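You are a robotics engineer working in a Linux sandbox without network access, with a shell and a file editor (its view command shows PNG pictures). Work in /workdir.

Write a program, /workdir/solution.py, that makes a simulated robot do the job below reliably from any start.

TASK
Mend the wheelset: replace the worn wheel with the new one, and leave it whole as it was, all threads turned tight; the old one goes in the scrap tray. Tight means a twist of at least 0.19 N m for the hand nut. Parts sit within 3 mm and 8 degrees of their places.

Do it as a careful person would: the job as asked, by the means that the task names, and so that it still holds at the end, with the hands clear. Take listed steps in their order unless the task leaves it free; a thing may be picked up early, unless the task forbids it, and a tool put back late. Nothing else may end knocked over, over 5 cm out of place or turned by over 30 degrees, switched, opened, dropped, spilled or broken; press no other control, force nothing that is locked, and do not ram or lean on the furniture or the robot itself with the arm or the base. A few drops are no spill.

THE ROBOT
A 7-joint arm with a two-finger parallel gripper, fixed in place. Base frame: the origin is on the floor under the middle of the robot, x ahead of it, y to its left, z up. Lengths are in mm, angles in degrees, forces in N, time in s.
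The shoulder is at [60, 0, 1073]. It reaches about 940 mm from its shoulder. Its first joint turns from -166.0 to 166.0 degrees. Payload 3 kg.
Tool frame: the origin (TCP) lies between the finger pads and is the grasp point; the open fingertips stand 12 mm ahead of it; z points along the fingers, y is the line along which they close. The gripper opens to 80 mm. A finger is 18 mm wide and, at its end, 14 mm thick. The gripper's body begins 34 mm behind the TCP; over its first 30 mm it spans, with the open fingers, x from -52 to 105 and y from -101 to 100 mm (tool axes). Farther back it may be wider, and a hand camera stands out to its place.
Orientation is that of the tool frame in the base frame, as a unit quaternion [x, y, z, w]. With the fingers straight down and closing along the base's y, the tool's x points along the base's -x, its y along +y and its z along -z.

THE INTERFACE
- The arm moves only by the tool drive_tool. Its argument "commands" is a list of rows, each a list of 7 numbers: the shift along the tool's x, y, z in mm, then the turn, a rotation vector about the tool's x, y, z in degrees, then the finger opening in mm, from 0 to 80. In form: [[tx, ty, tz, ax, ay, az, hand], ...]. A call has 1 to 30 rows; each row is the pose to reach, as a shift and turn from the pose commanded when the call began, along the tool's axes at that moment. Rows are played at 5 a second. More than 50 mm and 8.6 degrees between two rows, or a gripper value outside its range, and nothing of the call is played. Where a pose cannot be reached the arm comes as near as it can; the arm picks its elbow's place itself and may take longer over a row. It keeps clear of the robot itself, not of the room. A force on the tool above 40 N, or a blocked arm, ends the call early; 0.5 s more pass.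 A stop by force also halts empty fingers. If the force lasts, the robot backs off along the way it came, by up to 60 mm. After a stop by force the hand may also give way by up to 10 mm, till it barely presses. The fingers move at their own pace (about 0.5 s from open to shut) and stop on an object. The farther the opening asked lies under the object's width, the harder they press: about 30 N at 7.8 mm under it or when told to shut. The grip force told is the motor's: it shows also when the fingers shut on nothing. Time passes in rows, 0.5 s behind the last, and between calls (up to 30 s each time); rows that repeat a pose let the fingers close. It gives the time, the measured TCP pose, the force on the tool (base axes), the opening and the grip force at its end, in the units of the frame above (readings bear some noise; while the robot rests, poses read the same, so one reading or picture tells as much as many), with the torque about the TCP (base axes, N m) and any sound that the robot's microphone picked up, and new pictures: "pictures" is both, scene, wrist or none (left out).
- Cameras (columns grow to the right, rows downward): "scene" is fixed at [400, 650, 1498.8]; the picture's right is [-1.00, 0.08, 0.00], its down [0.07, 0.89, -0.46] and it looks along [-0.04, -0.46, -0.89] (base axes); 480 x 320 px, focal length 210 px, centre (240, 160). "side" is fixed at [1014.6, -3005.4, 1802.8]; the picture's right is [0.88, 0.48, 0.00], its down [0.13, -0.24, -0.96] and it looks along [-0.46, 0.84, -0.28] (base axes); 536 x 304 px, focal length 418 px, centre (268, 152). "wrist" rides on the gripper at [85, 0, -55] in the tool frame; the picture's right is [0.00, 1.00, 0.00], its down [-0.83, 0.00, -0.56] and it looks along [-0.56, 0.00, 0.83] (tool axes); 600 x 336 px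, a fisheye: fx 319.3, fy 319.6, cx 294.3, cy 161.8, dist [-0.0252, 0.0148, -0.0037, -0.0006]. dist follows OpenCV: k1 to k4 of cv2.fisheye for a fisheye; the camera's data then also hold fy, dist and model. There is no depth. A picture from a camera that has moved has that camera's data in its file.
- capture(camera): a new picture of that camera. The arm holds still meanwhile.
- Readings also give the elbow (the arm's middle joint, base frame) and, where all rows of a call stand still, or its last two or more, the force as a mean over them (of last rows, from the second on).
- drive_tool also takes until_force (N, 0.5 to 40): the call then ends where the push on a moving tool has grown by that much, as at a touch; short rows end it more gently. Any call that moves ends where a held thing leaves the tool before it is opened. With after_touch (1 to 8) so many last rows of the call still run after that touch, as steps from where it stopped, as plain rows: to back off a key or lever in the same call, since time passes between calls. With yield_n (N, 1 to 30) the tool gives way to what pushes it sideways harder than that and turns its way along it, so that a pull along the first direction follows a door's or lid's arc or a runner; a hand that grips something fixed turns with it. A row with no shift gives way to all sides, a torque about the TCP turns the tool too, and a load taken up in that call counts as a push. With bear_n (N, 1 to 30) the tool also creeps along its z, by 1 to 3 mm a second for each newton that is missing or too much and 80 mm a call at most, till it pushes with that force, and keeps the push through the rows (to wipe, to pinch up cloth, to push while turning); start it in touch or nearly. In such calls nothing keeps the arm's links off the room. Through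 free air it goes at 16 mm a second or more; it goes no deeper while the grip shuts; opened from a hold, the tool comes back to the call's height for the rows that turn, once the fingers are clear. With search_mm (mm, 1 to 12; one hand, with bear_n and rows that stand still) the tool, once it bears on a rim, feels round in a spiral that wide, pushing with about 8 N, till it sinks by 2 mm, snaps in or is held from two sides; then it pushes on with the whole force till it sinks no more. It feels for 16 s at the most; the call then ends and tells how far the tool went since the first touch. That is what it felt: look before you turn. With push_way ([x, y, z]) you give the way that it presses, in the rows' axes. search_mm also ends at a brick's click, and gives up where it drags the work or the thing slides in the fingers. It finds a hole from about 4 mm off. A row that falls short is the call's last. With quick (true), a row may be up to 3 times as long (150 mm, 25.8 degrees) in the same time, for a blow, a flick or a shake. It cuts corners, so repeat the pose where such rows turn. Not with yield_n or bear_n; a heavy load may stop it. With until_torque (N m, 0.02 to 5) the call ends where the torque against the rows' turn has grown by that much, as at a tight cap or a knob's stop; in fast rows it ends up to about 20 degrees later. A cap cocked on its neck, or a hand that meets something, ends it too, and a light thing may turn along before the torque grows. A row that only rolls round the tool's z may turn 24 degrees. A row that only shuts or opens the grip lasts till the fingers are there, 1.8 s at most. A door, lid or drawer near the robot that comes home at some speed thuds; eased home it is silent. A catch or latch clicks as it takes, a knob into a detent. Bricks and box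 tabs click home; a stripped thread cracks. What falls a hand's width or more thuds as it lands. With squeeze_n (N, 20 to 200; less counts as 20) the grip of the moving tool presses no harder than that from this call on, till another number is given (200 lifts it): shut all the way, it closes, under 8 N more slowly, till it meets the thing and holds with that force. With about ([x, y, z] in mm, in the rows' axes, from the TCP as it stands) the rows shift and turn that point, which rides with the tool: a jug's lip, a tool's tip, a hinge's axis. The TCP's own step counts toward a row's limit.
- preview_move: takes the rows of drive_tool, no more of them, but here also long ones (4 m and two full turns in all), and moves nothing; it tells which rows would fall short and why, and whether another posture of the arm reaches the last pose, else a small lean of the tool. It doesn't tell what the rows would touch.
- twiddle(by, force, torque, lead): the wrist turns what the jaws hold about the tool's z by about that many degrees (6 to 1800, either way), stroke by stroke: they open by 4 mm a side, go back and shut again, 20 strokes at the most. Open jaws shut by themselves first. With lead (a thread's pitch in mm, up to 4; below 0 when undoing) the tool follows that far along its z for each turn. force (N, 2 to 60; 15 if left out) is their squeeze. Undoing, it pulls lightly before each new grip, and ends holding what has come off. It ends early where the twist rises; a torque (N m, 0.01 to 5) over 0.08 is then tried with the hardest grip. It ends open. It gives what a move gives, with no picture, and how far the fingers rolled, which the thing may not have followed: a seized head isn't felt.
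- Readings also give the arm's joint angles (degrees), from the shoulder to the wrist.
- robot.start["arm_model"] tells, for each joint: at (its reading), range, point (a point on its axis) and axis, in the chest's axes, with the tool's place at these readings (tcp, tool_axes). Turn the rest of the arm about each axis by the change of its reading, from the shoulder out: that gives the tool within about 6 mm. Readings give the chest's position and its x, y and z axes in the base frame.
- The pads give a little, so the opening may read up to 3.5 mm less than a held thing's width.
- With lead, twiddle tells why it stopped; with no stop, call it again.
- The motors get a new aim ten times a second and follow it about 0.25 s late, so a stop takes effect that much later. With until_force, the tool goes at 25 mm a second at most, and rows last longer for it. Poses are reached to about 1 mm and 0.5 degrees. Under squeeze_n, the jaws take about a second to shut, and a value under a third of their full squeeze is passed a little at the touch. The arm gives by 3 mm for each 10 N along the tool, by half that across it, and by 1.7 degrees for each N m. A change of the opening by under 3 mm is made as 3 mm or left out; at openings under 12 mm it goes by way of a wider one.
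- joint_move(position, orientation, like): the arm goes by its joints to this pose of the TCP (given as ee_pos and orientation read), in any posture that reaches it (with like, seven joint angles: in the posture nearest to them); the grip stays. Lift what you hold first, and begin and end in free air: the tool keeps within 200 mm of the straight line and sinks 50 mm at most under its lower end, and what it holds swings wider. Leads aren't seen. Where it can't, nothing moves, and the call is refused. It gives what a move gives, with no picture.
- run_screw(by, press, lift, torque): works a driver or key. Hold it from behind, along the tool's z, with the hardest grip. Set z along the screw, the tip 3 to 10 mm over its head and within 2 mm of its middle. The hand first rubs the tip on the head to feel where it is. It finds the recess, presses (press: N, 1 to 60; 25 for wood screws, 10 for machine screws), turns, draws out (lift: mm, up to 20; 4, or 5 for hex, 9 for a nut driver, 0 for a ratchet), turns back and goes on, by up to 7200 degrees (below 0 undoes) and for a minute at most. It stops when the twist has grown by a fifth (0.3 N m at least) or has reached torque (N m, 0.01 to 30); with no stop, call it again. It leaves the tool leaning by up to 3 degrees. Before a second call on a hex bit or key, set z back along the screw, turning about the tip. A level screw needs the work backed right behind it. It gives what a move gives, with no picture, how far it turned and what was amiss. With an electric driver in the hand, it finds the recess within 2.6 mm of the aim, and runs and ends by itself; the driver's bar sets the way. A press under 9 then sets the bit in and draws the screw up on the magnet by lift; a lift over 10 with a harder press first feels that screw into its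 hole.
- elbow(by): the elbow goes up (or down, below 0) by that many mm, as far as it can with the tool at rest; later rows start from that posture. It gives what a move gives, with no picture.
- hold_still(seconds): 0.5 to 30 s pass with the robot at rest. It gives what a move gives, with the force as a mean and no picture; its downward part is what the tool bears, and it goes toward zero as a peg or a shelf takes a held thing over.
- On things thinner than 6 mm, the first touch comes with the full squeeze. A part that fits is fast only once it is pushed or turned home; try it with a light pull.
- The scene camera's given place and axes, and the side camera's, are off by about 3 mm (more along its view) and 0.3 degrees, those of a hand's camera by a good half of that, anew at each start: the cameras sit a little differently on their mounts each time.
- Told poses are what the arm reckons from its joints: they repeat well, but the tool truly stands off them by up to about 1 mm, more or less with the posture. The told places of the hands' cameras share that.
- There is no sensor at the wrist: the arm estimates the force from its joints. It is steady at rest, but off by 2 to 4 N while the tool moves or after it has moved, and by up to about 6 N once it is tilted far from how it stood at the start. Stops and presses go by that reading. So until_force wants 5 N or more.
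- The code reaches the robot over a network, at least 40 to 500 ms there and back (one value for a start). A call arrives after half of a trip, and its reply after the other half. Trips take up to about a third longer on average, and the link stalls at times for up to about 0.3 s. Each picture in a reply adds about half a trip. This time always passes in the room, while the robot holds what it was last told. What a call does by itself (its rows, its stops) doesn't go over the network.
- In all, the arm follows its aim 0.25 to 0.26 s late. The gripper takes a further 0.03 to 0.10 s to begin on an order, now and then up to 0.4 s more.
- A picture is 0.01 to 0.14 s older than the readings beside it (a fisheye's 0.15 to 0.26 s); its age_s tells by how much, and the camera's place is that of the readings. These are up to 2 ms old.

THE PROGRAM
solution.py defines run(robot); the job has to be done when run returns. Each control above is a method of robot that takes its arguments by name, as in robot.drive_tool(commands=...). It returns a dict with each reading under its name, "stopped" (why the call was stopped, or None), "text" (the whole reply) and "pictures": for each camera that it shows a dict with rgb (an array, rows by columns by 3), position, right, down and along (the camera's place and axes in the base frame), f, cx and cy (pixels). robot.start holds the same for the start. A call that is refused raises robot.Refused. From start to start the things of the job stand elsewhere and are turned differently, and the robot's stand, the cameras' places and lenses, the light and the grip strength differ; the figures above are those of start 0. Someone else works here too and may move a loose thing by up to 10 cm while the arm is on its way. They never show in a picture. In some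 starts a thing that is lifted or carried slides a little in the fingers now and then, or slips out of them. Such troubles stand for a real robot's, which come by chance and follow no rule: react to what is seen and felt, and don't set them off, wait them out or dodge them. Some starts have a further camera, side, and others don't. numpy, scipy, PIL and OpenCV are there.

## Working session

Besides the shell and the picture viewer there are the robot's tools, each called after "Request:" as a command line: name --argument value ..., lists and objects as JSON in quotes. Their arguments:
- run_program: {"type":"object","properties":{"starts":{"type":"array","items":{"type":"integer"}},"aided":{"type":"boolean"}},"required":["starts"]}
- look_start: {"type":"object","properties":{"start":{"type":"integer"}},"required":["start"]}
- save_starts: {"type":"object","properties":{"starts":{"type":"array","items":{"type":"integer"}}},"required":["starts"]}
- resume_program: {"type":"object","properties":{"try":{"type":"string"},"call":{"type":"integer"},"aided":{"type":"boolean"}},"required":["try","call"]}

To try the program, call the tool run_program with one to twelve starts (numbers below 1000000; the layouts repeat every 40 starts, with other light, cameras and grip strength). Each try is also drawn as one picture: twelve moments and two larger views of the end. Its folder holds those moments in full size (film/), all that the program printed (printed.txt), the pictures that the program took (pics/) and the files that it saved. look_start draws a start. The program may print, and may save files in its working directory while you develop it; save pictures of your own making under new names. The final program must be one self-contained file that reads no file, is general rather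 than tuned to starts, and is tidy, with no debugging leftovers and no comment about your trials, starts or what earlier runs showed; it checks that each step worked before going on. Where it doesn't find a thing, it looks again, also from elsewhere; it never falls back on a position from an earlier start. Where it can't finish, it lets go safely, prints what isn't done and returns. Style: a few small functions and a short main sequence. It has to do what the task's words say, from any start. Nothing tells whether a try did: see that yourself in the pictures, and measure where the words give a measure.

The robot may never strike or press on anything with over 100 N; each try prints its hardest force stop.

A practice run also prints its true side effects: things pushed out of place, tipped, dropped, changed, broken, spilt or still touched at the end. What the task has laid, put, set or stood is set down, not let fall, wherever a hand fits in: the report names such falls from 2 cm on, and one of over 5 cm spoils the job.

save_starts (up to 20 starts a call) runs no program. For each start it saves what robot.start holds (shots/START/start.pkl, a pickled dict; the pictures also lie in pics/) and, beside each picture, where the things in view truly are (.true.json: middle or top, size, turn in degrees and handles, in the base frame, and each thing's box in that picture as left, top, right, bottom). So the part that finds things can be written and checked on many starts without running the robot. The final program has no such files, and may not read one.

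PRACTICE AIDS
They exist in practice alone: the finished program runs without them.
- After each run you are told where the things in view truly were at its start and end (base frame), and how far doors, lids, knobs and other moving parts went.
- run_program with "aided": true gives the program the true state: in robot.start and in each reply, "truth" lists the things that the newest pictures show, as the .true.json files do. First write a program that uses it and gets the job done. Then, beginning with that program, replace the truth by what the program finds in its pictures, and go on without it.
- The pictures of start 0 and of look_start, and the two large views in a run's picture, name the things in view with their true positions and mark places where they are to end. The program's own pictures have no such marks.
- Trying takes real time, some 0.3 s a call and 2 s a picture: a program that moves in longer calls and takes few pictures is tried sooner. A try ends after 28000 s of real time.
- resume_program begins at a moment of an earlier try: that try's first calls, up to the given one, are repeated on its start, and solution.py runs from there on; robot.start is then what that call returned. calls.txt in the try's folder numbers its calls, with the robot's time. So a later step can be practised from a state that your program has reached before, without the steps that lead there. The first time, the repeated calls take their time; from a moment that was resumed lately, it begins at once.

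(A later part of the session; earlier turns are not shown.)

Request:
run_program --starts '[358,359,360,361,362,363,364,365,366,367,368,369]'

```text
start 358: the program ran to its end; ended at 554 s after 347 calls; force stops 0; side effects: none; picture: runs/055_start358/film.png
truly, at the start (base frame, mm): roughing wheel middle [623.0, 310.0, 784.0], turned -90.0 degrees; polishing wheel middle [623.0, 310.0, 812.0], turned -90.0 degrees; new wheel middle [735.0, 456.0, 754.0], turned -110.0 degrees; clamp flange middle [623.0, 310.0, 859.0], turned -90.0 degrees; hand nut middle [623.0, 310.0, 878.0], turned -90.0 degrees; worn wheel middle [623.0, 310.0, 840.0], turned -90.0 degrees; scrap tray top [668.0, 153.0, 744.0], turned 90.0 degrees
truly, at the end (base frame, mm): roughing wheel middle [623.0, 310.0, 784.0], turned -90.0 degrees; polishing wheel middle [623.0, 310.0, 812.0], turned -90.0 degrees; new wheel middle [624.0, 310.0, 840.0], turned -89.0 degrees; clamp flange middle [623.0, 311.0, 859.0], turned -172.0 degrees; hand nut middle [623.0, 310.0, 878.0], turned 165.0 degrees; worn wheel middle [664.0, 152.0, 758.0], turned -40.0 degrees; scrap tray top [668.0, 153.0, 744.0], turned 90.0 degrees
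truly, parts that move: teal mailer right inner wall turns from 90 (shut) to 0 (open) degrees: 0 at the start, 0 to 0 on the way, 0 at the end; teal mailer right wall top turns from 90 (shut) to 0 (open) degrees: 0 at the start, 0 to 0 on the way, 0 at the end; teal mailer right outer wall turns from 90 (shut) to 0 (open) degrees: -0 at the start, -0 to -0 on the way, -0 at the end; teal mailer right front ear turns from 90 (shut) to 0 (open) degrees: -0 at the start, -0 to -0 on the way, -0 at the end; teal mailer right back ear turns from 90 (shut) to 0 (open) degrees: 0 at the start, 0 to 0 on the way, 0 at the end; teal mailer right lid wing turns from 90 (shut) to 0 (open) degrees: 0 at the start, 0 to 0 on the way, 0 at the end; teal mailer front wall turns from 90 (shut) to 0 (open) degrees: 0 at the start, 0 to 0 on the way, 0 at the end
the wheel set is mended

start 359: the program ran to its end; ended at 664 s after 338 calls; force stops 0; side effects: none; picture: runs/055_start359/film.png
truly, at the start (base frame, mm): roughing wheel middle [646.0, 306.0, 784.0], turned -45.0 degrees; polishing wheel middle [646.0, 306.0, 812.0], turned -45.0 degrees; new wheel middle [601.0, 461.0, 754.0], turned 17.0 degrees; clamp flange middle [646.0, 306.0, 859.0], turned -45.0 degrees; hand nut middle [646.0, 306.0, 878.0], turned -45.0 degrees; worn wheel middle [646.0, 306.0, 840.0], turned -45.0 degrees; scrap tray top [788.0, 227.0, 744.0], turned 135.0 degrees; spray carton middle [366.0, 409.0, 751.0], turned 45.0 degrees
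truly, at the end (base frame, mm): roughing wheel middle [646.0, 306.0, 784.0], turned -45.0 degrees; polishing wheel middle [646.0, 306.0, 812.0], turned -45.0 degrees; new wheel middle [646.0, 306.0, 840.0], turned -47.0 degrees; clamp flange middle [646.0, 307.0, 859.0], turned -95.0 degrees; hand nut middle [646.0, 306.0, 878.0], turned 15.0 degrees; worn wheel middle [786.0, 229.0, 758.0], turned -65.0 degrees; scrap tray top [788.0, 227.0, 744.0], turned 135.0 degrees
truly, parts that move: teal mailer right inner wall turns from 90 (shut) to 0 (open) degrees: 0 at the start, 0 to 0 on the way, 0 at the end; teal mailer right wall top turns from 90 (shut) to 0 (open) degrees: 0 at the start, 0 to 0 on the way, 0 at the end; teal mailer right outer wall turns from 90 (shut) to 0 (open) degrees: -0 at the start, -0 to -0 on the way, -0 at the end; teal mailer right back ear turns from 90 (shut) to 0 (open) degrees: 0 at the start, 0 to 0 on the way, 0 at the end; teal mailer right front ear turns from 90 (shut) to 0 (open) degrees: -0 at the start, -0 to -0 on the way, -0 at the end; teal mailer right lid wing turns from 90 (shut) to 0 (open) degrees: 0 at the start, 0 to 0 on the way, 0 at the end
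the wheel set is mended

start 360: the program ran to its end; ended at 530 s after 331 calls; force stops 0; side effects: none; picture: runs/055_start360/film.png
truly, at the start (base frame, mm): roughing wheel middle [575.0, 448.0, 784.0], turned -45.0 degrees; polishing wheel middle [575.0, 448.0, 812.0], turned -45.0 degrees; new wheel middle [544.0, 620.0, 754.0], turned 12.0 degrees; clamp flange middle [575.0, 448.0, 859.0], turned -45.0 degrees; hand nut middle [575.0, 448.0, 878.0], turned -45.0 degrees; worn wheel middle [575.0, 448.0, 840.0], turned -45.0 degrees; scrap tray top [718.0, 368.0, 744.0], turned 135.0 degrees
truly, at the end (base frame, mm): roughing wheel middle [575.0, 448.0, 784.0], turned -45.0 degrees; polishing wheel middle [575.0, 448.0, 812.0], turned -45.0 degrees; new wheel middle [575.0, 448.0, 840.0], turned -43.0 degrees; clamp flange middle [575.0, 448.0, 859.0], turned -33.0 degrees; hand nut middle [575.0, 448.0, 878.0], turned -148.0 degrees; worn wheel middle [715.0, 368.0, 758.0], turned 30.0 degrees; scrap tray top [718.0, 368.0, 744.0], turned 135.0 degrees
truly, parts that move: teal mailer right inner wall turns from 90 (shut) to 0 (open) degrees: 0 at the start, 0 to 0 on the way, 0 at the end; teal mailer right wall top turns from 90 (shut) to 0 (open) degrees: 0 at the start, 0 to 0 on the way, 0 at the end; teal mailer right outer wall turns from 90 (shut) to 0 (open) degrees: -0 at the start, -0 to -0 on the way, -0 at the end; teal mailer right back ear turns from 90 (shut) to 0 (open) degrees: 0 at the start, 0 to 0 on the way, 0 at the end; teal mailer right lid wing turns from 90 (shut) to 0 (open) degrees: 0 at the start, 0 to 0 on the way, 0 at the end; teal mailer back wall turns from 90 (shut) to 0 (open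) degrees: -0 at the start, -0 to -0 on the way, -0 at the end; teal mailer front wall turns from 90 (shut) to 0 (open) degrees: 0 at the start, 0 to 0 on the way, 0 at the end; teal mailer lid turns from 90 (shut) to 0 (open) degrees: -0 at the start, -0 to -0 on the way, -0 at the end
the wheel set is mended

start 361: the program ran to its end; ended at 572 s after 358 calls; force stops 0; side effects: none; picture: runs/055_start361/film.png
truly, at the start (base frame, mm): roughing wheel middle [589.0, -363.0, 784.0], turned -135.0 degrees; polishing wheel middle [589.0, -363.0, 812.0], turned -135.0 degrees; new wheel middle [725.0, -268.0, 754.0], turned 159.0 degrees; clamp flange middle [589.0, -363.0, 859.0], turned -135.0 degrees; hand nut middle [589.0, -363.0, 878.0], turned -135.0 degrees; worn wheel middle [589.0, -363.0, 840.0], turned -135.0 degrees; scrap tray top [510.0, -506.0, 744.0], turned 45.0 degrees
truly, at the end (base frame, mm): roughing wheel middle [589.0, -363.0, 784.0], turned -135.0 degrees; polishing wheel middle [589.0, -363.0, 812.0], turned -135.0 degrees; new wheel middle [589.0, -363.0, 840.0], turned -134.0 degrees; clamp flange middle [589.0, -363.0, 859.0], turned -108.0 degrees; hand nut middle [589.0, -363.0, 878.0], turned -43.0 degrees; worn wheel middle [509.0, -504.0, 758.0], turned -75.0 degrees; scrap tray top [510.0, -506.0, 744.0], turned 45.0 degrees
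truly, parts that move: teal mailer right inner wall turns from 90 (shut) to 0 (open) degrees: 0 at the start, 0 to 0 on the way, 0 at the end; teal mailer right wall top turns from 90 (shut) to 0 (open) degrees: 0 at the start, 0 to 0 on the way, 0 at the end; teal mailer right outer wall turns from 90 (shut) to 0 (open) degrees: -0 at the start, -0 to -0 on the way, -0 at the end; teal mailer right back ear turns from 90 (shut) to 0 (open) degrees: 0 at the start, 0 to 0 on the way, 0 at the end; teal mailer right lid wing turns from 90 (shut) to 0 (open) degrees: 0 at the start, 0 to 0 on the way, 0 at the end; teal mailer right front ear turns from 90 (shut) to 0 (open) degrees: -0 at the start, -0 to -0 on the way, -0 at the end; teal mailer back wall turns from 90 (shut) to 0 (open) degrees: -0 at the start, -0 to -0 on the way, -0 at the end
the wheel set is mended

start 362: the program ran to its end; ended at 537 s after 312 calls; force stops 0; side effects: none; picture: runs/055_start362/film.png
truly, at the start (base frame, mm): roughing wheel middle [646.0, 306.0, 784.0], turned -45.0 degrees; polishing wheel middle [646.0, 306.0, 812.0], turned -45.0 degrees; new wheel middle [704.0, 417.0, 754.0], turned 117.0 degrees; clamp flange middle [646.0, 306.0, 859.0], turned -45.0 degrees; hand nut middle [646.0, 306.0, 878.0], turned -45.0 degrees; worn wheel middle [646.0, 306.0, 840.0], turned -45.0 degrees; scrap tray top [788.0, 227.0, 744.0], turned 135.0 degrees; spray carton middle [366.0, 409.0, 751.0], turned 45.0 degrees; cloth carton middle [453.0, 492.0, 749.0], turned 45.0 degrees; teal mailer right inner wall middle [346.0, 510.0, 741.0], turned to 0.0 degrees (shut 90.0, open 0.0); teal mailer right wall top middle [322.0, 534.0, 741.0],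 turned to 0.0 degrees (shut 90.0, open 0.0); teal mailer right front ear middle [229.0, 504.0, 741.0], turned to -0.0 degrees (shut 90.0, open 0.0)
truly, at the end (base frame, mm): roughing wheel middle [646.0, 306.0, 784.0], turned -45.0 degrees; polishing wheel middle [646.0, 306.0, 812.0], turned -45.0 degrees; new wheel middle [646.0, 306.0, 840.0], turned -46.0 degrees; clamp flange middle [646.0, 306.0, 859.0], turned 1.0 degrees; hand nut middle [646.0, 306.0, 878.0], turned 65.0 degrees; worn wheel middle [786.0, 226.0, 758.0], turned -65.0 degrees; scrap tray top [788.0, 227.0, 744.0], turned 135.0 degrees
truly, parts that move: teal mailer right inner wall turns from 90 (shut) to 0 (open) degrees: 0 at the start, 0 to 0 on the way, 0 at the end; teal mailer right wall top turns from 90 (shut) to 0 (open) degrees: 0 at the start, 0 to 0 on the way, 0 at the end; teal mailer right front ear turns from 90 (shut) to 0 (open) degrees: -0 at the start, -0 to -0 on the way, -0 at the end; teal mailer right lid wing turns from 90 (shut) to 0 (open) degrees: 0 at the start, 0 to 0 on the way, 0 at the end; teal mailer back wall turns from 90 (shut) to 0 (open) degrees: -0 at the start, -0 to -0 on the way, -0 at the end; teal mailer lid turns from 90 (shut) to 0 (open) degrees: -0 at the start, -0 to -0 on the way, -0 at the end; teal mailer right outer wall turns from 90 (shut) to 0 (open) degrees: -0 at the start, -0 to -0 on the way, -0 at the end; teal mailer right back ear turns from 90 (shut) to 0 (open) degrees: 0 at the start, 0 to 0 on the way, 0 at the end
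the wheel set is mended

start 363: the program ran to its end; ended at 547 s after 332 calls; force stops 0; side effects: none; picture: runs/055_start363/film.png
truly, at the start (base frame, mm): roughing wheel middle [723.0, 210.0, 784.0], turned -90.0 degrees; polishing wheel middle [723.0, 210.0, 812.0], turned -90.0 degrees; new wheel middle [770.0, 352.0, 754.0], turned -96.0 degrees; clamp flange middle [723.0, 210.0, 859.0], turned -90.0 degrees; hand nut middle [723.0, 210.0, 878.0], turned -90.0 degrees; worn wheel middle [723.0, 210.0, 840.0], turned -90.0 degrees; scrap tray top [768.0, 53.0, 744.0], turned 90.0 degrees
truly, at the end (base frame, mm): roughing wheel middle [723.0, 210.0, 784.0], turned -90.0 degrees; polishing wheel middle [723.0, 210.0, 812.0], turned -90.0 degrees; new wheel middle [724.0, 210.0, 840.0], turned -91.0 degrees; clamp flange middle [724.0, 210.0, 859.0], turned -86.0 degrees; hand nut middle [723.0, 210.0, 878.0], turned -87.0 degrees; worn wheel middle [766.0, 54.0, 758.0], turned -15.0 degrees; scrap tray top [768.0, 53.0, 744.0], turned 90.0 degrees
truly, parts that move: teal mailer right inner wall turns from 90 (shut) to 0 (open) degrees: 0 at the start, 0 to 0 on the way, 0 at the end; teal mailer right wall top turns from 90 (shut) to 0 (open) degrees: 0 at the start, 0 to 0 on the way, 0 at the end; teal mailer right outer wall turns from 90 (shut) to 0 (open) degrees: -0 at the start, -0 to -0 on the way, -0 at the end; teal mailer right front ear turns from 90 (shut) to 0 (open) degrees: -0 at the start, -0 to -0 on the way, -0 at the end; teal mailer right back ear turns from 90 (shut) to 0 (open) degrees: 0 at the start, 0 to 0 on the way, 0 at the end; teal mailer right lid wing turns from 90 (shut)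 to 0 (open) degrees: 0 at the start, 0 to 0 on the way, 0 at the end; teal mailer front wall turns from 90 (shut) to 0 (open) degrees: 0 at the start, 0 to 0 on the way, 0 at the end
the wheel set is mended

start 364: the program ran to its end; ended at 534 s after 339 calls; force stops 0; side effects: none; picture: runs/055_start364/film.png
truly, at the start (base frame, mm): roughing wheel middle [646.0, 377.0, 784.0], turned -45.0 degrees; polishing wheel middle [646.0, 377.0, 812.0], turned -45.0 degrees; new wheel middle [590.0, 587.0, 754.0], turned -119.0 degrees; clamp flange middle [646.0, 377.0, 859.0], turned -45.0 degrees; hand nut middle [646.0, 377.0, 878.0], turned -45.0 degrees; worn wheel middle [646.0, 377.0, 840.0], turned -45.0 degrees; scrap tray top [788.0, 298.0, 744.0], turned 135.0 degrees
truly, at the end (base frame, mm): roughing wheel middle [646.0, 377.0, 784.0], turned -45.0 degrees; polishing wheel middle [646.0, 377.0, 812.0], turned -45.0 degrees; new wheel middle [646.0, 377.0, 840.0], turned -42.0 degrees; clamp flange middle [645.0, 377.0, 859.0], turned -39.0 degrees; hand nut middle [646.0, 377.0, 878.0], turned 145.0 degrees; worn wheel middle [785.0, 299.0, 758.0], turned -70.0 degrees; scrap tray top [788.0, 298.0, 744.0], turned 135.0 degrees
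truly, parts that move: teal mailer right inner wall turns from 90 (shut) to 0 (open) degrees: 0 at the start, 0 to 0 on the way, 0 at the end; teal mailer right wall top turns from 90 (shut) to 0 (open) degrees: 0 at the start, 0 to 0 on the way, 0 at the end; teal mailer right outer wall turns from 90 (shut) to 0 (open) degrees: -0 at the start, -0 to -0 on the way, -0 at the end; teal mailer right back ear turns from 90 (shut) to 0 (open) degrees: 0 at the start, 0 to 0 on the way, 0 at the end; teal mailer right front ear turns from 90 (shut) to 0 (open) degrees: -0 at the start, -0 to -0 on the way, -0 at the end; teal mailer right lid wing turns from 90 (shut) to 0 (open) degrees: 0 at the start, 0 to 0 on the way, 0 at the end
the wheel set is mended

start 365: the program ran to its end; ended at 582 s after 317 calls; force stops 0; side effects: none; picture: runs/055_start365/film.png
truly, at the start (base frame, mm): roughing wheel middle [190.0, 723.0, 784.0], turned 0.0 degrees; polishing wheel middle [190.0, 723.0, 812.0], turned 0.0 degrees; new wheel middle [42.0, 756.0, 754.0], turned -157.0 degrees; clamp flange middle [190.0, 723.0, 859.0], turned 0.0 degrees; hand nut middle [190.0, 723.0, 878.0], turned 0.0 degrees; worn wheel middle [190.0, 723.0, 840.0], turned 0.0 degrees; scrap tray top [347.0, 768.0, 744.0], turned 180.0 degrees; spray carton middle [-80.0, 598.0, 751.0], turned 90.0 degrees
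truly, at the end (base frame, mm): roughing wheel middle [190.0, 723.0, 784.0], turned 0.0 degrees; polishing wheel middle [190.0, 723.0, 812.0], turned 0.0 degrees; new wheel middle [191.0, 723.0, 840.0], turned 0.0 degrees; clamp flange middle [190.0, 723.0, 859.0], turned -40.0 degrees; hand nut middle [190.0, 723.0, 878.0], turned 75.0 degrees; worn wheel middle [344.0, 763.0, 758.0], turned 80.0 degrees; scrap tray top [347.0, 768.0, 744.0], turned 180.0 degrees
truly, parts that move: teal mailer right inner wall turns from 90 (shut) to 0 (open) degrees: 0 at the start, 0 to 0 on the way, 0 at the end; teal mailer right wall top turns from 90 (shut) to 0 (open) degrees: 0 at the start, 0 to 0 on the way, 0 at the end; teal mailer right outer wall turns from 90 (shut) to 0 (open) degrees: -0 at the start, -0 to -0 on the way, -0 at the end; teal mailer right back ear turns from 90 (shut) to 0 (open) degrees: 0 at the start, 0 to 0 on the way, 0 at the end; teal mailer right front ear turns from 90 (shut) to 0 (open) degrees: -0 at the start, -0 to -0 on the way, -0 at the end; teal mailer right lid wing turns from 90 (shut) to 0 (open) degrees: 0 at the start, 0 to 0 on the way, 0 at the end
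the wheel set is mended

start 366: the program ran to its end; ended at 628 s after 359 calls; force stops 0; side effects: none; picture: runs/055_start366/film.png
truly, at the start (base frame, mm): roughing wheel middle [623.0, 310.0, 784.0], turned -90.0 degrees; polishing wheel middle [623.0, 310.0, 812.0], turned -90.0 degrees; new wheel middle [742.0, 452.0, 754.0], turned -1.0 degrees; clamp flange middle [623.0, 310.0, 859.0], turned -90.0 degrees; hand nut middle [623.0, 310.0, 878.0], turned -90.0 degrees; worn wheel middle [623.0, 310.0, 840.0], turned -90.0 degrees; scrap tray top [668.0, 153.0, 744.0], turned 90.0 degrees; spray carton middle [498.0, 580.0, 751.0], turned 0.0 degrees
truly, at the end (base frame, mm): roughing wheel middle [623.0, 310.0, 784.0], turned -90.0 degrees; polishing wheel middle [623.0, 310.0, 812.0], turned -90.0 degrees; new wheel middle [624.0, 310.0, 840.0], turned -90.0 degrees; clamp flange middle [623.0, 310.0, 859.0], turned 165.0 degrees; hand nut middle [623.0, 310.0, 878.0], turned 34.0 degrees; worn wheel middle [666.0, 152.0, 758.0], turned -155.0 degrees; scrap tray top [668.0, 153.0, 744.0], turned 90.0 degrees
truly, parts that move: teal mailer right inner wall turns from 90 (shut) to 0 (open) degrees: 0 at the start, 0 to 0 on the way, 0 at the end; teal mailer right wall top turns from 90 (shut) to 0 (open) degrees: 0 at the start, 0 to 0 on the way, 0 at the end; teal mailer right outer wall turns from 90 (shut) to 0 (open) degrees: -0 at the start, -0 to -0 on the way, -0 at the end; teal mailer right front ear turns from 90 (shut) to 0 (open) degrees: -0 at the start, -0 to -0 on the way, -0 at the end; teal mailer right back ear turns from 90 (shut) to 0 (open) degrees: 0 at the start, 0 to 0 on the way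, 0 at the end; teal mailer right lid wing turns from 90 (shut) to 0 (open) degrees: 0 at the start, 0 to 0 on the way, 0 at the end
setback: the new wheel slipped out of the fingers
the wheel set is mended

start 367: the program ran to its end; ended at 664 s after 354 calls; force stops 0; side effects: none; picture: runs/055_start367/film.png
truly, at the start (base frame, mm): roughing wheel middle [160.0, -723.0, 784.0], turned 180.0 degrees; polishing wheel middle [160.0, -723.0, 812.0], turned -180.0 degrees; new wheel middle [317.0, -624.0, 754.0], turned 74.0 degrees; clamp flange middle [160.0, -723.0, 859.0], turned 180.0 degrees; hand nut middle [160.0, -723.0, 878.0], turned 180.0 degrees; worn wheel middle [160.0, -723.0, 840.0], turned -180.0 degrees; scrap tray top [3.0, -768.0, 744.0], turned 0.0 degrees
truly, at the end (base frame, mm): roughing wheel middle [160.0, -723.0, 784.0], turned 180.0 degrees; polishing wheel middle [160.0, -723.0, 812.0], turned 180.0 degrees; new wheel middle [160.0, -723.0, 840.0], turned -179.0 degrees; clamp flange middle [160.0, -724.0, 859.0], turned -149.0 degrees; hand nut middle [160.0, -723.0, 878.0], turned 174.0 degrees; worn wheel middle [5.0, -766.0, 758.0], turned 135.0 degrees; scrap tray top [3.0, -768.0, 744.0], turned 0.0 degrees
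truly, parts that move: teal mailer right inner wall turns from 90 (shut) to 0 (open) degrees: 0 at the start, 0 to 0 on the way, 0 at the end; teal mailer right wall top turns from 90 (shut) to 0 (open) degrees: 0 at the start, 0 to 0 on the way, 0 at the end; teal mailer right outer wall turns from 90 (shut) to 0 (open) degrees: -0 at the start, -0 to -0 on the way, -0 at the end; teal mailer right back ear turns from 90 (shut) to 0 (open) degrees: 0 at the start, 0 to 0 on the way, 0 at the end; teal mailer right lid wing turns from 90 (shut) to 0 (open) degrees: 0 at the start, 0 to 0 on the way, 0 at the end; teal mailer right front ear turns from 90 (shut) to 0 (open) degrees: -0 at the start, -0 to -0 on the way, -0 at the end
the wheel set is mended

start 368: the program ran to its end; ended at 659 s after 335 calls; force stops 0; side effects: none; picture: runs/055_start368/film.png
truly, at the start (base frame, mm): roughing wheel middle [363.0, 660.0, 784.0], turned -45.0 degrees; polishing wheel middle [363.0, 660.0, 812.0], turned -45.0 degrees; new wheel middle [240.0, 737.0, 754.0], turned -127.0 degrees; clamp flange middle [363.0, 660.0, 859.0], turned -45.0 degrees; hand nut middle [363.0, 660.0, 878.0], turned -45.0 degrees; worn wheel middle [363.0, 660.0, 840.0], turned -45.0 degrees; scrap tray top [506.0, 581.0, 744.0], turned 135.0 degrees
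truly, at the end (base frame, mm): roughing wheel middle [363.0, 660.0, 784.0], turned -45.0 degrees; polishing wheel middle [363.0, 660.0, 812.0], turned -45.0 degrees; new wheel middle [363.0, 660.0, 840.0], turned -47.0 degrees; clamp flange middle [363.0, 660.0, 859.0], turned -78.0 degrees; hand nut middle [363.0, 660.0, 878.0], turned 112.0 degrees; worn wheel middle [506.0, 577.0, 758.0], turned -100.0 degrees; scrap tray top [506.0, 581.0, 744.0], turned 135.0 degrees
truly, parts that move: teal mailer right inner wall turns from 90 (shut) to 0 (open) degrees: 0 at the start, 0 to 0 on the way, 0 at the end; teal mailer right wall top turns from 90 (shut) to 0 (open) degrees: 0 at the start, 0 to 0 on the way, 0 at the end; teal mailer right front ear turns from 90 (shut) to 0 (open) degrees: -0 at the start, -0 to -0 on the way, -0 at the end; teal mailer right outer wall turns from 90 (shut) to 0 (open) degrees: -0 at the start, -0 to -0 on the way, -0 at the end; teal mailer right back ear turns from 90 (shut) to 0 (open) degrees: 0 at the start, 0 to 0 on the way, 0 at the end; teal mailer right lid wing turns from 90 (shut) to 0 (open) degrees: 0 at the start, 0 to 0 on the way, 0 at the end; teal mailer front wall turns from 90 (shut) to 0 (open) degrees: 0 at the start, 0 to 0 on the way, 0 at the end
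the wheel set is mended

start 369: the program ran to its end; ended at 802 s after 434 calls; force stops 0; side effects: none; picture: runs/055_start369/film.png
truly, at the start (base frame, mm): roughing wheel middle [440.0, 573.0, 784.0], turned 0.0 degrees; polishing wheel middle [440.0, 573.0, 812.0], turned 0.0 degrees; new wheel middle [285.0, 633.0, 754.0], turned -27.0 degrees; clamp flange middle [440.0, 573.0, 859.0], turned 0.0 degrees; hand nut middle [440.0, 573.0, 878.0], turned 0.0 degrees; worn wheel middle [440.0, 573.0, 840.0], turned 0.0 degrees; scrap tray top [597.0, 618.0, 744.0], turned 180.0 degrees; spray carton middle [170.0, 448.0, 751.0], turned 90.0 degrees; cloth carton middle [172.0, 568.0, 749.0], turned 90.0 degrees; teal mailer right inner wall middle [84.0, 505.0, 741.0], turned to 0.0 degrees (shut 90.0, open 0.0); teal mailer right wall top middle [50.0, 505.0, 741.0], turned to 0.0 degrees (shut 90.0, open 0.0); teal mailer right front ear middle [5.0, 418.0, 741.0], turned to -0.0 degrees (shut 90.0, open 0.0); teal mailer right outer wall middle [15.0, 505.0, 741.0], turned to -0.0 degrees (shut 90.0, open 0.0)
truly, at the end (base frame, mm): roughing wheel middle [440.0, 573.0, 784.0], turned 0.0 degrees; polishing wheel middle [440.0, 573.0, 812.0], turned 0.0 degrees; new wheel middle [440.0, 573.0, 840.0], turned 2.0 degrees; clamp flange middle [440.0, 573.0, 859.0], turned 15.0 degrees; hand nut middle [440.0, 573.0, 878.0], turned -18.0 degrees; worn wheel middle [595.0, 613.0, 758.0], turned 120.0 degrees; scrap tray top [597.0, 618.0, 744.0], turned 180.0 degrees; spray carton middle [170.0, 448.0, 751.0], turned 90.0 degrees
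truly, parts that move: teal mailer right inner wall turns from 90 (shut) to 0 (open) degrees: 0 at the start, 0 to 0 on the way, 0 at the end; teal mailer right wall top turns from 90 (shut) to 0 (open) degrees: 0 at the start, 0 to 0 on the way, 0 at the end; teal mailer right front ear turns from 90 (shut) to 0 (open) degrees: -0 at the start, -0 to -0 on the way, -0 at the end; teal mailer right outer wall turns from 90 (shut) to 0 (open) degrees: -0 at the start, -0 to -0 on the way, -0 at the end; teal mailer right back ear turns from 90 (shut) to 0 (open) degrees: 0 at the start, 0 to 0 on the way, 0 at the end; teal mailer right lid wing turns from 90 (shut) to 0 (open) degrees: 0 at the start, 0 to 0 on the way, 0 at the end
setback: the hand nut slipped out of the fingers
the wheel set is mended
```

Request:
run_program --starts '[370,371,372,373,374,375,376,377,378,379,380,381]'

```text
start 370: the program ran to its end; ended at 510 s after 307 calls; force stops 0; side effects: none; picture: runs/056_start370/film.png
truly, at the start (base frame, mm): roughing wheel middle [646.0, 377.0, 784.0], turned -45.0 degrees; polishing wheel middle [646.0, 377.0, 812.0], turned -45.0 degrees; new wheel middle [596.0, 531.0, 754.0], turned -25.0 degrees; clamp flange middle [646.0, 377.0, 859.0], turned -45.0 degrees; hand nut middle [646.0, 377.0, 878.0], turned -45.0 degrees; worn wheel middle [646.0, 377.0, 840.0], turned -45.0 degrees; scrap tray top [788.0, 298.0, 744.0], turned 135.0 degrees
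truly, at the end (base frame, mm): roughing wheel middle [646.0, 377.0, 784.0], turned -45.0 degrees; polishing wheel middle [646.0, 377.0, 812.0], turned -45.0 degrees; new wheel middle [646.0, 377.0, 840.0], turned -45.0 degrees; clamp flange middle [646.0, 377.0, 859.0], turned -88.0 degrees; hand nut middle [646.0, 377.0, 878.0], turned 56.0 degrees; worn wheel middle [784.0, 298.0, 758.0], turned -72.0 degrees; scrap tray top [788.0, 298.0, 744.0], turned 135.0 degrees
truly, parts that move: teal mailer right inner wall turns from 90 (shut) to 0 (open) degrees: 0 at the start, 0 to 0 on the way, 0 at the end; teal mailer right wall top turns from 90 (shut) to 0 (open) degrees: 0 at the start, 0 to 0 on the way, 0 at the end; teal mailer right outer wall turns from 90 (shut) to 0 (open) degrees: -0 at the start, -0 to -0 on the way, -0 at the end; teal mailer right front ear turns from 90 (shut) to 0 (open) degrees: -0 at the start, -0 to -0 on the way, -0 at the end; teal mailer right lid wing turns from 90 (shut) to 0 (open) degrees: 0 at the start, 0 to 0 on the way, 0 at the end; teal mailer right back ear turns from 90 (shut) to 0 (open) degrees: 0 at the start, 0 to 0 on the way, 0 at the end
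the wheel set is mended

start 371: the program ran to its end; ended at 679 s after 427 calls; force stops 0; side effects: none; picture: runs/056_start371/film.png
truly, at the start (base frame, mm): roughing wheel middle [221.0, 589.0, 784.0], turned -45.0 degrees; polishing wheel middle [221.0, 589.0, 812.0], turned -45.0 degrees; new wheel middle [87.0, 695.0, 754.0], turned -139.0 degrees; clamp flange middle [221.0, 589.0, 859.0], turned -45.0 degrees; hand nut middle [221.0, 589.0, 878.0], turned -45.0 degrees; worn wheel middle [221.0, 589.0, 840.0], turned -45.0 degrees; scrap tray top [364.0, 510.0, 744.0], turned 135.0 degrees
truly, at the end (base frame, mm): roughing wheel middle [221.0, 589.0, 784.0], turned -45.0 degrees; polishing wheel middle [221.0, 589.0, 812.0], turned -45.0 degrees; new wheel middle [221.0, 589.0, 840.0], turned -44.0 degrees; clamp flange middle [222.0, 589.0, 859.0], turned 48.0 degrees; hand nut middle [221.0, 589.0, 878.0], turned 21.0 degrees; worn wheel middle [361.0, 509.0, 758.0], turned 10.0 degrees; scrap tray top [364.0, 510.0, 744.0], turned 135.0 degrees; scrap tray middle [364.0, 510.0, 750.0], turned -45.0 degrees
truly, parts that move: teal mailer right inner wall turns from 90 (shut) to 0 (open) degrees: 0 at the start, 0 to 0 on the way, 0 at the end; teal mailer right wall top turns from 90 (shut) to 0 (open) degrees: 0 at the start, 0 to 0 on the way, 0 at the end; teal mailer right outer wall turns from 90 (shut) to 0 (open) degrees: -0 at the start, -0 to -0 on the way, -0 at the end; teal mailer right front ear turns from 90 (shut) to 0 (open) degrees: -0 at the start, -0 to -0 on the way, -0 at the end; teal mailer right back ear turns from 90 (shut) to 0 (open) degrees: 0 at the start, 0 to 0 on the way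, 0 at the end; teal mailer front wall turns from 90 (shut) to 0 (open) degrees: 0 at the start, 0 to 0 on the way, 0 at the end; teal mailer right lid wing turns from 90 (shut) to 0 (open) degrees: 0 at the start, 0 to 0 on the way, 0 at the end
setback: the hand nut slipped out of the fingers
the wheel set is mended

start 372: the program ran to its end; ended at 544 s after 322 calls; force stops 0; side effects: none; picture: runs/056_start372/film.png
truly, at the start (base frame, mm): roughing wheel middle [423.0, 510.0, 784.0], turned -90.0 degrees; polishing wheel middle [423.0, 510.0, 812.0], turned -90.0 degrees; new wheel middle [464.0, 668.0, 754.0], turned -65.0 degrees; clamp flange middle [423.0, 510.0, 859.0], turned -90.0 degrees; hand nut middle [423.0, 510.0, 878.0], turned -90.0 degrees; worn wheel middle [423.0, 510.0, 840.0], turned -90.0 degrees; scrap tray top [468.0, 353.0, 744.0], turned 90.0 degrees
truly, at the end (base frame, mm): roughing wheel middle [423.0, 510.0, 784.0], turned -90.0 degrees; polishing wheel middle [423.0, 510.0, 812.0], turned -90.0 degrees; new wheel middle [423.0, 510.0, 840.0], turned -86.0 degrees; clamp flange middle [422.0, 511.0, 859.0], turned -179.0 degrees; hand nut middle [423.0, 510.0, 878.0], turned 25.0 degrees; worn wheel middle [468.0, 354.0, 758.0], turned -55.0 degrees; scrap tray top [468.0, 353.0, 744.0], turned 90.0 degrees; scrap tray middle [468.0, 353.0, 750.0], turned -90.0 degrees; battery middle [417.0, 175.0, 768.0], turned -90.0 degrees
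truly, parts that move: teal mailer right inner wall turns from 90 (shut) to 0 (open) degrees: 0 at the start, 0 to 0 on the way, 0 at the end; teal mailer right wall top turns from 90 (shut) to 0 (open) degrees: 0 at the start, 0 to 0 on the way, 0 at the end; teal mailer right outer wall turns from 90 (shut) to 0 (open) degrees: -0 at the start, -0 to -0 on the way, -0 at the end; teal mailer right front ear turns from 90 (shut) to 0 (open) degrees: -0 at the start, -0 to -0 on the way, -0 at the end; teal mailer right back ear turns from 90 (shut) to 0 (open) degrees: 0 at the start, 0 to 0 on the way, 0 at the end; teal mailer right lid wing turns from 90 (shut) to 0 (open) degrees: 0 at the start, 0 to 0 on the way, 0 at the end
the wheel set is mended

start 373: the program ran to its end; ended at 525 s after 309 calls; force stops 0; side effects: none; picture: runs/056_start373/film.png
truly, at the start (base frame, mm): roughing wheel middle [240.0, 673.0, 784.0], turned 0.0 degrees; polishing wheel middle [240.0, 673.0, 812.0], turned 0.0 degrees; new wheel middle [81.0, 766.0, 754.0], turned -128.0 degrees; clamp flange middle [240.0, 673.0, 859.0], turned 0.0 degrees; hand nut middle [240.0, 673.0, 878.0], turned 0.0 degrees; worn wheel middle [240.0, 673.0, 840.0], turned 0.0 degrees; scrap tray top [397.0, 718.0, 744.0], turned -180.0 degrees; spray carton middle [-30.0, 548.0, 751.0], turned 90.0 degrees; cloth carton middle [-28.0, 668.0, 749.0], turned 90.0 degrees; teal mailer right inner wall middle [-116.0, 605.0, 741.0], turned to 0.0 degrees (shut 90.0, open 0.0)
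truly, at the end (base frame, mm): roughing wheel middle [240.0, 673.0, 784.0], turned 0.0 degrees; polishing wheel middle [240.0, 673.0, 812.0], turned 0.0 degrees; new wheel middle [240.0, 674.0, 840.0], turned 2.0 degrees; clamp flange middle [240.0, 673.0, 859.0], turned -56.0 degrees; hand nut middle [240.0, 673.0, 878.0], turned 74.0 degrees; worn wheel middle [395.0, 715.0, 758.0], turned -20.0 degrees; scrap tray top [397.0, 718.0, 744.0], turned 180.0 degrees
truly, parts that move: teal mailer right inner wall turns from 90 (shut) to 0 (open) degrees: 0 at the start, 0 to 0 on the way, 0 at the end; teal mailer right wall top turns from 90 (shut) to 0 (open) degrees: 0 at the start, 0 to 0 on the way, 0 at the end; teal mailer right outer wall turns from 90 (shut) to 0 (open) degrees: -0 at the start, -0 to -0 on the way, -0 at the end; teal mailer right back ear turns from 90 (shut) to 0 (open) degrees: 0 at the start, 0 to 0 on the way, 0 at the end; teal mailer right front ear turns from 90 (shut) to 0 (open) degrees: -0 at the start, -0 to -0 on the way, -0 at the end; teal mailer right lid wing turns from 90 (shut) to 0 (open) degrees: 0 at the start, 0 to 0 on the way, 0 at the end
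the wheel set is mended

start 374: the program ran to its end; ended at 520 s after 305 calls; force stops 0; side effects: none; picture: runs/056_start374/film.png
truly, at the start (base frame, mm): roughing wheel middle [573.0, 460.0, 784.0], turned -90.0 degrees; polishing wheel middle [573.0, 460.0, 812.0], turned -90.0 degrees; new wheel middle [547.0, 616.0, 754.0], turned 60.0 degrees; clamp flange middle [573.0, 460.0, 859.0], turned -90.0 degrees; hand nut middle [573.0, 460.0, 878.0], turned -90.0 degrees; worn wheel middle [573.0, 460.0, 840.0], turned -90.0 degrees; scrap tray top [618.0, 303.0, 744.0], turned 90.0 degrees; battery middle [567.0, 125.0, 768.0], turned -90.0 degrees; battery middle [567.0, 90.0, 768.0], turned -90.0 degrees; scrap tray middle [618.0, 303.0, 750.0], turned -90.0 degrees; target lamp middle [567.0, 55.0, 756.0], turned -90.0 degrees; lens stop middle [642.0, 130.0, 762.0], turned -90.0 degrees
truly, at the end (base frame, mm): roughing wheel middle [573.0, 460.0, 784.0], turned -90.0 degrees; polishing wheel middle [573.0, 460.0, 812.0], turned -90.0 degrees; new wheel middle [574.0, 460.0, 840.0], turned -88.0 degrees; clamp flange middle [574.0, 460.0, 859.0], turned -94.0 degrees; hand nut middle [573.0, 460.0, 878.0], turned -164.0 degrees; worn wheel middle [618.0, 303.0, 758.0], turned -40.0 degrees; scrap tray top [618.0, 303.0, 744.0], turned 90.0 degrees
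truly, parts that move: teal mailer right inner wall turns from 90 (shut) to 0 (open) degrees: 0 at the start, 0 to 0 on the way, 0 at the end; teal mailer right wall top turns from 90 (shut) to 0 (open) degrees: 0 at the start, 0 to 0 on the way, 0 at the end; teal mailer right outer wall turns from 90 (shut) to 0 (open) degrees: -0 at the start, -0 to -0 on the way, -0 at the end; teal mailer right front ear turns from 90 (shut) to 0 (open) degrees: -0 at the start, -0 to -0 on the way, -0 at the end; teal mailer right back ear turns from 90 (shut) to 0 (open) degrees: 0 at the start, 0 to 0 on the way, 0 at the end; teal mailer right lid wing turns from 90 (shut) to 0 (open) degrees: 0 at the start, 0 to 0 on the way, 0 at the end; teal mailer front wall turns from 90 (shut) to 0 (open) degrees: 0 at the start, 0 to 0 on the way, 0 at the end; teal mailer back wall turns from 90 (shut) to 0 (open) degrees: -0 at the start, -0 to -0 on the way, -0 at the end
the wheel set is mended

start 375: the program ran to its end; ended at 788 s after 473 calls; force stops 0; side effects: none; picture: runs/056_start375/film.png
truly, at the start (base frame, mm): roughing wheel middle [221.0, 589.0, 784.0], turned -45.0 degrees; polishing wheel middle [221.0, 589.0, 812.0], turned -45.0 degrees; new wheel middle [258.0, 722.0, 754.0], turned 42.0 degrees; clamp flange middle [221.0, 589.0, 859.0], turned -45.0 degrees; hand nut middle [221.0, 589.0, 878.0], turned -45.0 degrees; worn wheel middle [221.0, 589.0, 840.0], turned -45.0 degrees; scrap tray top [364.0, 510.0, 744.0], turned 135.0 degrees; battery middle [454.0, 348.0, 768.0], turned -45.0 degrees; battery middle [479.0, 323.0, 768.0], turned -45.0 degrees; lens stop middle [503.0, 404.0, 762.0], turned -45.0 degrees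; scrap tray middle [364.0, 510.0, 750.0], turned -45.0 degrees; target lamp middle [503.0, 298.0, 756.0], turned -45.0 degrees; parts stand middle [509.0, 293.0, 748.0], turned -45.0 degrees; axis wheel middle [560.0, 355.0, 746.0], turned -45.0 degrees
truly, at the end (base frame, mm): roughing wheel middle [221.0, 589.0, 784.0], turned -45.0 degrees; polishing wheel middle [221.0, 589.0, 812.0], turned -45.0 degrees; new wheel middle [222.0, 589.0, 840.0], turned -43.0 degrees; clamp flange middle [221.0, 589.0, 859.0], turned -125.0 degrees; hand nut middle [221.0, 589.0, 878.0], turned 39.0 degrees; worn wheel middle [365.0, 509.0, 758.0], turned 10.0 degrees; scrap tray top [364.0, 510.0, 744.0], turned 135.0 degrees; scrap tray middle [364.0, 510.0, 750.0], turned -45.0 degrees
truly, parts that move: teal mailer right inner wall turns from 90 (shut) to 0 (open) degrees: 0 at the start, 0 to 0 on the way, 0 at the end; teal mailer right wall top turns from 90 (shut) to 0 (open) degrees: 0 at the start, 0 to 0 on the way, 0 at the end; teal mailer right outer wall turns from 90 (shut) to 0 (open) degrees: -0 at the start, -0 to -0 on the way, -0 at the end; teal mailer right front ear turns from 90 (shut) to 0 (open) degrees: -0 at the start, -0 to -0 on the way, -0 at the end; teal mailer right back ear turns from 90 (shut) to 0 (open) degrees: 0 at the start, 0 to 0 on the way, 0 at the end; teal mailer right lid wing turns from 90 (shut) to 0 (open) degrees: 0 at the start, 0 to 0 on the way, 0 at the end
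setback: the hand nut slipped out of the fingers
the wheel set is mended

start 376: the program ran to its end; ended at 701 s after 361 calls; force stops 0; side effects: none; picture: runs/056_start376/film.png
truly, at the start (base frame, mm): roughing wheel middle [723.0, 310.0, 784.0], turned -90.0 degrees; polishing wheel middle [723.0, 310.0, 812.0], turned -90.0 degrees; new wheel middle [787.0, 477.0, 754.0], turned 168.0 degrees; clamp flange middle [723.0, 310.0, 859.0], turned -90.0 degrees; hand nut middle [723.0, 310.0, 878.0], turned -90.0 degrees; worn wheel middle [723.0, 310.0, 840.0], turned -90.0 degrees; scrap tray top [768.0, 153.0, 744.0], turned 90.0 degrees
truly, at the end (base frame, mm): roughing wheel middle [723.0, 310.0, 784.0], turned -90.0 degrees; polishing wheel middle [723.0, 310.0, 812.0], turned -90.0 degrees; new wheel middle [723.0, 311.0, 840.0], turned -91.0 degrees; clamp flange middle [722.0, 310.0, 859.0], turned -107.0 degrees; hand nut middle [723.0, 310.0, 878.0], turned 100.0 degrees; worn wheel middle [766.0, 158.0, 758.0], turned -25.0 degrees; scrap tray top [768.0, 153.0, 744.0], turned 90.0 degrees
truly, parts that move: teal mailer right inner wall turns from 90 (shut) to 0 (open) degrees: 0 at the start, 0 to 0 on the way, 0 at the end; teal mailer right wall top turns from 90 (shut) to 0 (open) degrees: 0 at the start, 0 to 0 on the way, 0 at the end; teal mailer right outer wall turns from 90 (shut) to 0 (open) degrees: -0 at the start, -0 to -0 on the way, -0 at the end; teal mailer right front ear turns from 90 (shut) to 0 (open) degrees: -0 at the start, -0 to -0 on the way, -0 at the end; teal mailer right back ear turns from 90 (shut) to 0 (open) degrees: 0 at the start, 0 to 0 on the way, 0 at the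 end; teal mailer right lid wing turns from 90 (shut) to 0 (open) degrees: 0 at the start, 0 to 0 on the way, 0 at the end
setback: the new wheel needs another grip
the wheel set is mended

start 377: the program ran to its end; ended at 656 s after 333 calls; force stops 0; side effects: none; picture: runs/056_start377/film.png
truly, at the start (base frame, mm): roughing wheel middle [340.0, 573.0, 784.0], turned 0.0 degrees; polishing wheel middle [340.0, 573.0, 812.0], turned 0.0 degrees; new wheel middle [184.0, 620.0, 754.0], turned -128.0 degrees; clamp flange middle [340.0, 573.0, 859.0], turned 0.0 degrees; hand nut middle [340.0, 573.0, 878.0], turned 0.0 degrees; worn wheel middle [340.0, 573.0, 840.0], turned 0.0 degrees; scrap tray top [497.0, 618.0, 744.0], turned 180.0 degrees; spray carton middle [70.0, 448.0, 751.0], turned 90.0 degrees; cloth carton middle [72.0, 568.0, 749.0], turned 90.0 degrees
truly, at the end (base frame, mm): roughing wheel middle [340.0, 573.0, 784.0], turned 0.0 degrees; polishing wheel middle [340.0, 573.0, 812.0], turned 0.0 degrees; new wheel middle [340.0, 574.0, 840.0], turned 1.0 degrees; clamp flange middle [340.0, 573.0, 859.0], turned -36.0 degrees; hand nut middle [340.0, 573.0, 878.0], turned -22.0 degrees; worn wheel middle [493.0, 615.0, 758.0], turned -10.0 degrees; scrap tray top [497.0, 618.0, 744.0], turned 180.0 degrees; spray carton middle [70.0, 448.0, 751.0], turned 90.0 degrees
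truly, parts that move: teal mailer right inner wall turns from 90 (shut) to 0 (open) degrees: 0 at the start, 0 to 0 on the way, 0 at the end; teal mailer right wall top turns from 90 (shut) to 0 (open) degrees: 0 at the start, 0 to 0 on the way, 0 at the end; teal mailer right lid wing turns from 90 (shut) to 0 (open) degrees: 0 at the start, 0 to 0 on the way, 0 at the end; teal mailer right back ear turns from 90 (shut) to 0 (open) degrees: 0 at the start, 0 to 0 on the way, 0 at the end; teal mailer right outer wall turns from 90 (shut) to 0 (open) degrees: -0 at the start, -0 to -0 on the way, -0 at the end; teal mailer lid turns from 90 (shut) to 0 (open) degrees: -0 at the start, -0 to -0 on the way, -0 at the end; teal mailer tuck flap turns from 90 (shut) to 0 (open) degrees: -0 at the start, -0 to -0 on the way, -0 at the end; teal mailer right front ear turns from 90 (shut) to 0 (open) degrees: -0 at the start, -0 to -0 on the way, -0 at the end
the wheel set is mended

start 378: the program ran to its end; ended at 613 s after 326 calls; force stops 0; side effects: none; picture: runs/056_start378/film.png
truly, at the start (base frame, mm): roughing wheel middle [723.0, 310.0, 784.0], turned -90.0 degrees; polishing wheel middle [723.0, 310.0, 812.0], turned -90.0 degrees; new wheel middle [737.0, 455.0, 754.0], turned -2.0 degrees; clamp flange middle [723.0, 310.0, 859.0], turned -90.0 degrees; hand nut middle [723.0, 310.0, 878.0], turned -90.0 degrees; worn wheel middle [723.0, 310.0, 840.0], turned -90.0 degrees; scrap tray top [768.0, 153.0, 744.0], turned 90.0 degrees
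truly, at the end (base frame, mm): roughing wheel middle [723.0, 310.0, 784.0], turned -90.0 degrees; polishing wheel middle [723.0, 310.0, 812.0], turned -90.0 degrees; new wheel middle [724.0, 310.0, 840.0], turned -87.0 degrees; clamp flange middle [723.0, 311.0, 859.0], turned -74.0 degrees; hand nut middle [723.0, 310.0, 878.0], turned -81.0 degrees; worn wheel middle [766.0, 154.0, 758.0], turned -24.0 degrees; scrap tray top [768.0, 153.0, 744.0], turned 90.0 degrees
truly, parts that move: teal mailer right inner wall turns from 90 (shut) to 0 (open) degrees: 0 at the start, 0 to 0 on the way, 0 at the end; teal mailer right wall top turns from 90 (shut) to 0 (open) degrees: 0 at the start, 0 to 0 on the way, 0 at the end; teal mailer right outer wall turns from 90 (shut) to 0 (open) degrees: -0 at the start, -0 to -0 on the way, -0 at the end; teal mailer right front ear turns from 90 (shut) to 0 (open) degrees: -0 at the start, -0 to -0 on the way, -0 at the end; teal mailer right back ear turns from 90 (shut) to 0 (open) degrees: 0 at the start, 0 to 0 on the way, 0 at the end; teal mailer right lid wing turns from 90 (shut) to 0 (open) degrees: 0 at the start, 0 to 0 on the way, 0 at the end; teal mailer front wall turns from 90 (shut) to 0 (open) degrees: 0 at the start, 0 to 0 on the way, 0 at the end
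the wheel set is mended

start 379: the program ran to its end; ended at 577 s after 327 calls; force stops 0; side effects: none; picture: runs/056_start379/film.png
truly, at the start (base frame, mm): roughing wheel middle [221.0, 660.0, 784.0], turned -45.0 degrees; polishing wheel middle [221.0, 660.0, 812.0], turned -45.0 degrees; new wheel middle [274.0, 763.0, 754.0], turned -177.0 degrees; clamp flange middle [221.0, 660.0, 859.0], turned -45.0 degrees; hand nut middle [221.0, 660.0, 878.0], turned -45.0 degrees; worn wheel middle [221.0, 660.0, 840.0], turned -45.0 degrees; scrap tray top [364.0, 581.0, 744.0], turned 135.0 degrees
truly, at the end (base frame, mm): roughing wheel middle [221.0, 660.0, 784.0], turned -45.0 degrees; polishing wheel middle [221.0, 660.0, 812.0], turned -45.0 degrees; new wheel middle [221.0, 660.0, 840.0], turned -42.0 degrees; clamp flange middle [221.0, 660.0, 859.0], turned -132.0 degrees; hand nut middle [221.0, 660.0, 878.0], turned 45.0 degrees; worn wheel middle [362.0, 580.0, 758.0], turned 10.0 degrees; scrap tray top [364.0, 581.0, 744.0], turned 135.0 degrees
truly, parts that move: teal mailer right inner wall turns from 90 (shut) to 0 (open) degrees: 0 at the start, 0 to 0 on the way, 0 at the end; teal mailer right wall top turns from 90 (shut) to 0 (open) degrees: 0 at the start, 0 to 0 on the way, 0 at the end; teal mailer right outer wall turns from 90 (shut) to 0 (open) degrees: -0 at the start, -0 to -0 on the way, -0 at the end; teal mailer right front ear turns from 90 (shut) to 0 (open) degrees: -0 at the start, -0 to -0 on the way, -0 at the end; teal mailer right back ear turns from 90 (shut) to 0 (open) degrees: 0 at the start, 0 to 0 on the way, 0 at the end; teal mailer right lid wing turns from 90 (shut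) to 0 (open) degrees: 0 at the start, 0 to 0 on the way, 0 at the end
the wheel set is mended

start 380: the program ran to its end; ended at 701 s after 432 calls; force stops 0; side effects: none; picture: runs/056_start380/film.png
truly, at the start (base frame, mm): roughing wheel middle [373.0, 660.0, 784.0], turned -90.0 degrees; polishing wheel middle [373.0, 660.0, 812.0], turned -90.0 degrees; new wheel middle [319.0, 799.0, 754.0], turned -62.0 degrees; clamp flange middle [373.0, 660.0, 859.0], turned -90.0 degrees; hand nut middle [373.0, 660.0, 878.0], turned -90.0 degrees; worn wheel middle [373.0, 660.0, 840.0], turned -90.0 degrees; scrap tray top [418.0, 503.0, 744.0], turned 90.0 degrees; battery middle [367.0, 325.0, 768.0], turned -90.0 degrees; battery middle [367.0, 290.0, 768.0], turned -90.0 degrees
truly, at the end (base frame, mm): roughing wheel middle [373.0, 660.0, 784.0], turned -90.0 degrees; polishing wheel middle [373.0, 660.0, 812.0], turned -90.0 degrees; new wheel middle [373.0, 661.0, 840.0], turned -86.0 degrees; clamp flange middle [373.0, 661.0, 859.0], turned 11.0 degrees; hand nut middle [373.0, 660.0, 878.0], turned 165.0 degrees; worn wheel middle [415.0, 505.0, 758.0], turned -65.0 degrees; scrap tray top [418.0, 503.0, 744.0], turned 90.0 degrees; battery middle [367.0, 325.0, 768.0], turned -90.0 degrees; battery middle [367.0, 290.0, 768.0], turned -90.0 degrees; lens stop middle [442.0, 330.0, 762.0], turned -90.0 degrees; scrap tray middle [418.0, 503.0, 750.0], turned -90.0 degrees; target lamp middle [367.0, 255.0, 756.0], turned -90.0 degrees
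truly, parts that move: teal mailer right inner wall turns from 90 (shut) to 0 (open) degrees: 0 at the start, 0 to 0 on the way, 0 at the end; teal mailer right wall top turns from 90 (shut) to 0 (open) degrees: 0 at the start, 0 to 0 on the way, 0 at the end; teal mailer right outer wall turns from 90 (shut) to 0 (open) degrees: -0 at the start, -0 to -0 on the way, -0 at the end; teal mailer right front ear turns from 90 (shut) to 0 (open) degrees: -0 at the start, -0 to -0 on the way, -0 at the end; teal mailer right back ear turns from 90 (shut) to 0 (open) degrees: 0 at the start, 0 to 0 on the way, 0 at the end; teal mailer right lid wing turns from 90 (shut) to 0 (open) degrees: 0 at the start, 0 to 0 on the way, 0 at the end; teal mailer back wall turns from 90 (shut) to 0 (open) degrees: -0 at the start, -0 to -0 on the way, -0 at the end; teal mailer front wall turns from 90 (shut) to 0 (open) degrees: 0 at the start, 0 to 0 on the way, 0 at the end
setback: the clamp flange slipped out of the fingers
setback: the new wheel needs another grip
the wheel set is mended

start 381: the program ran to its end; ended at 563 s after 317 calls; force stops 0; side effects: none; picture: runs/056_start381/film.png
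truly, at the start (base frame, mm): roughing wheel middle [646.0, 306.0, 784.0], turned -45.0 degrees; polishing wheel middle [646.0, 306.0, 812.0], turned -45.0 degrees; new wheel middle [612.0, 507.0, 754.0], turned -57.0 degrees; clamp flange middle [646.0, 306.0, 859.0], turned -45.0 degrees; hand nut middle [646.0, 306.0, 878.0], turned -45.0 degrees; worn wheel middle [646.0, 306.0, 840.0], turned -45.0 degrees; scrap tray top [788.0, 227.0, 744.0], turned 135.0 degrees
truly, at the end (base frame, mm): roughing wheel middle [646.0, 306.0, 784.0], turned -45.0 degrees; polishing wheel middle [646.0, 306.0, 812.0], turned -45.0 degrees; new wheel middle [646.0, 306.0, 840.0], turned -45.0 degrees; clamp flange middle [646.0, 306.0, 859.0], turned 1.0 degrees; hand nut middle [646.0, 306.0, 878.0], turned -34.0 degrees; worn wheel middle [783.0, 226.0, 758.0], turned -65.0 degrees; scrap tray top [788.0, 227.0, 744.0], turned 135.0 degrees
truly, parts that move: teal mailer right inner wall turns from 90 (shut) to 0 (open) degrees: 0 at the start, 0 to 0 on the way, 0 at the end; teal mailer right wall top turns from 90 (shut) to 0 (open) degrees: 0 at the start, 0 to 0 on the way, 0 at the end; teal mailer right outer wall turns from 90 (shut) to 0 (open) degrees: -0 at the start, -0 to -0 on the way, -0 at the end; teal mailer right back ear turns from 90 (shut) to 0 (open) degrees: 0 at the start, 0 to 0 on the way, 0 at the end; teal mailer right front ear turns from 90 (shut) to 0 (open) degrees: -0 at the start, -0 to -0 on the way, -0 at the end; teal mailer right lid wing turns from 90 (shut) to 0 (open) degrees: 0 at the start, 0 to 0 on the way, 0 at the end
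the wheel set is mended
```

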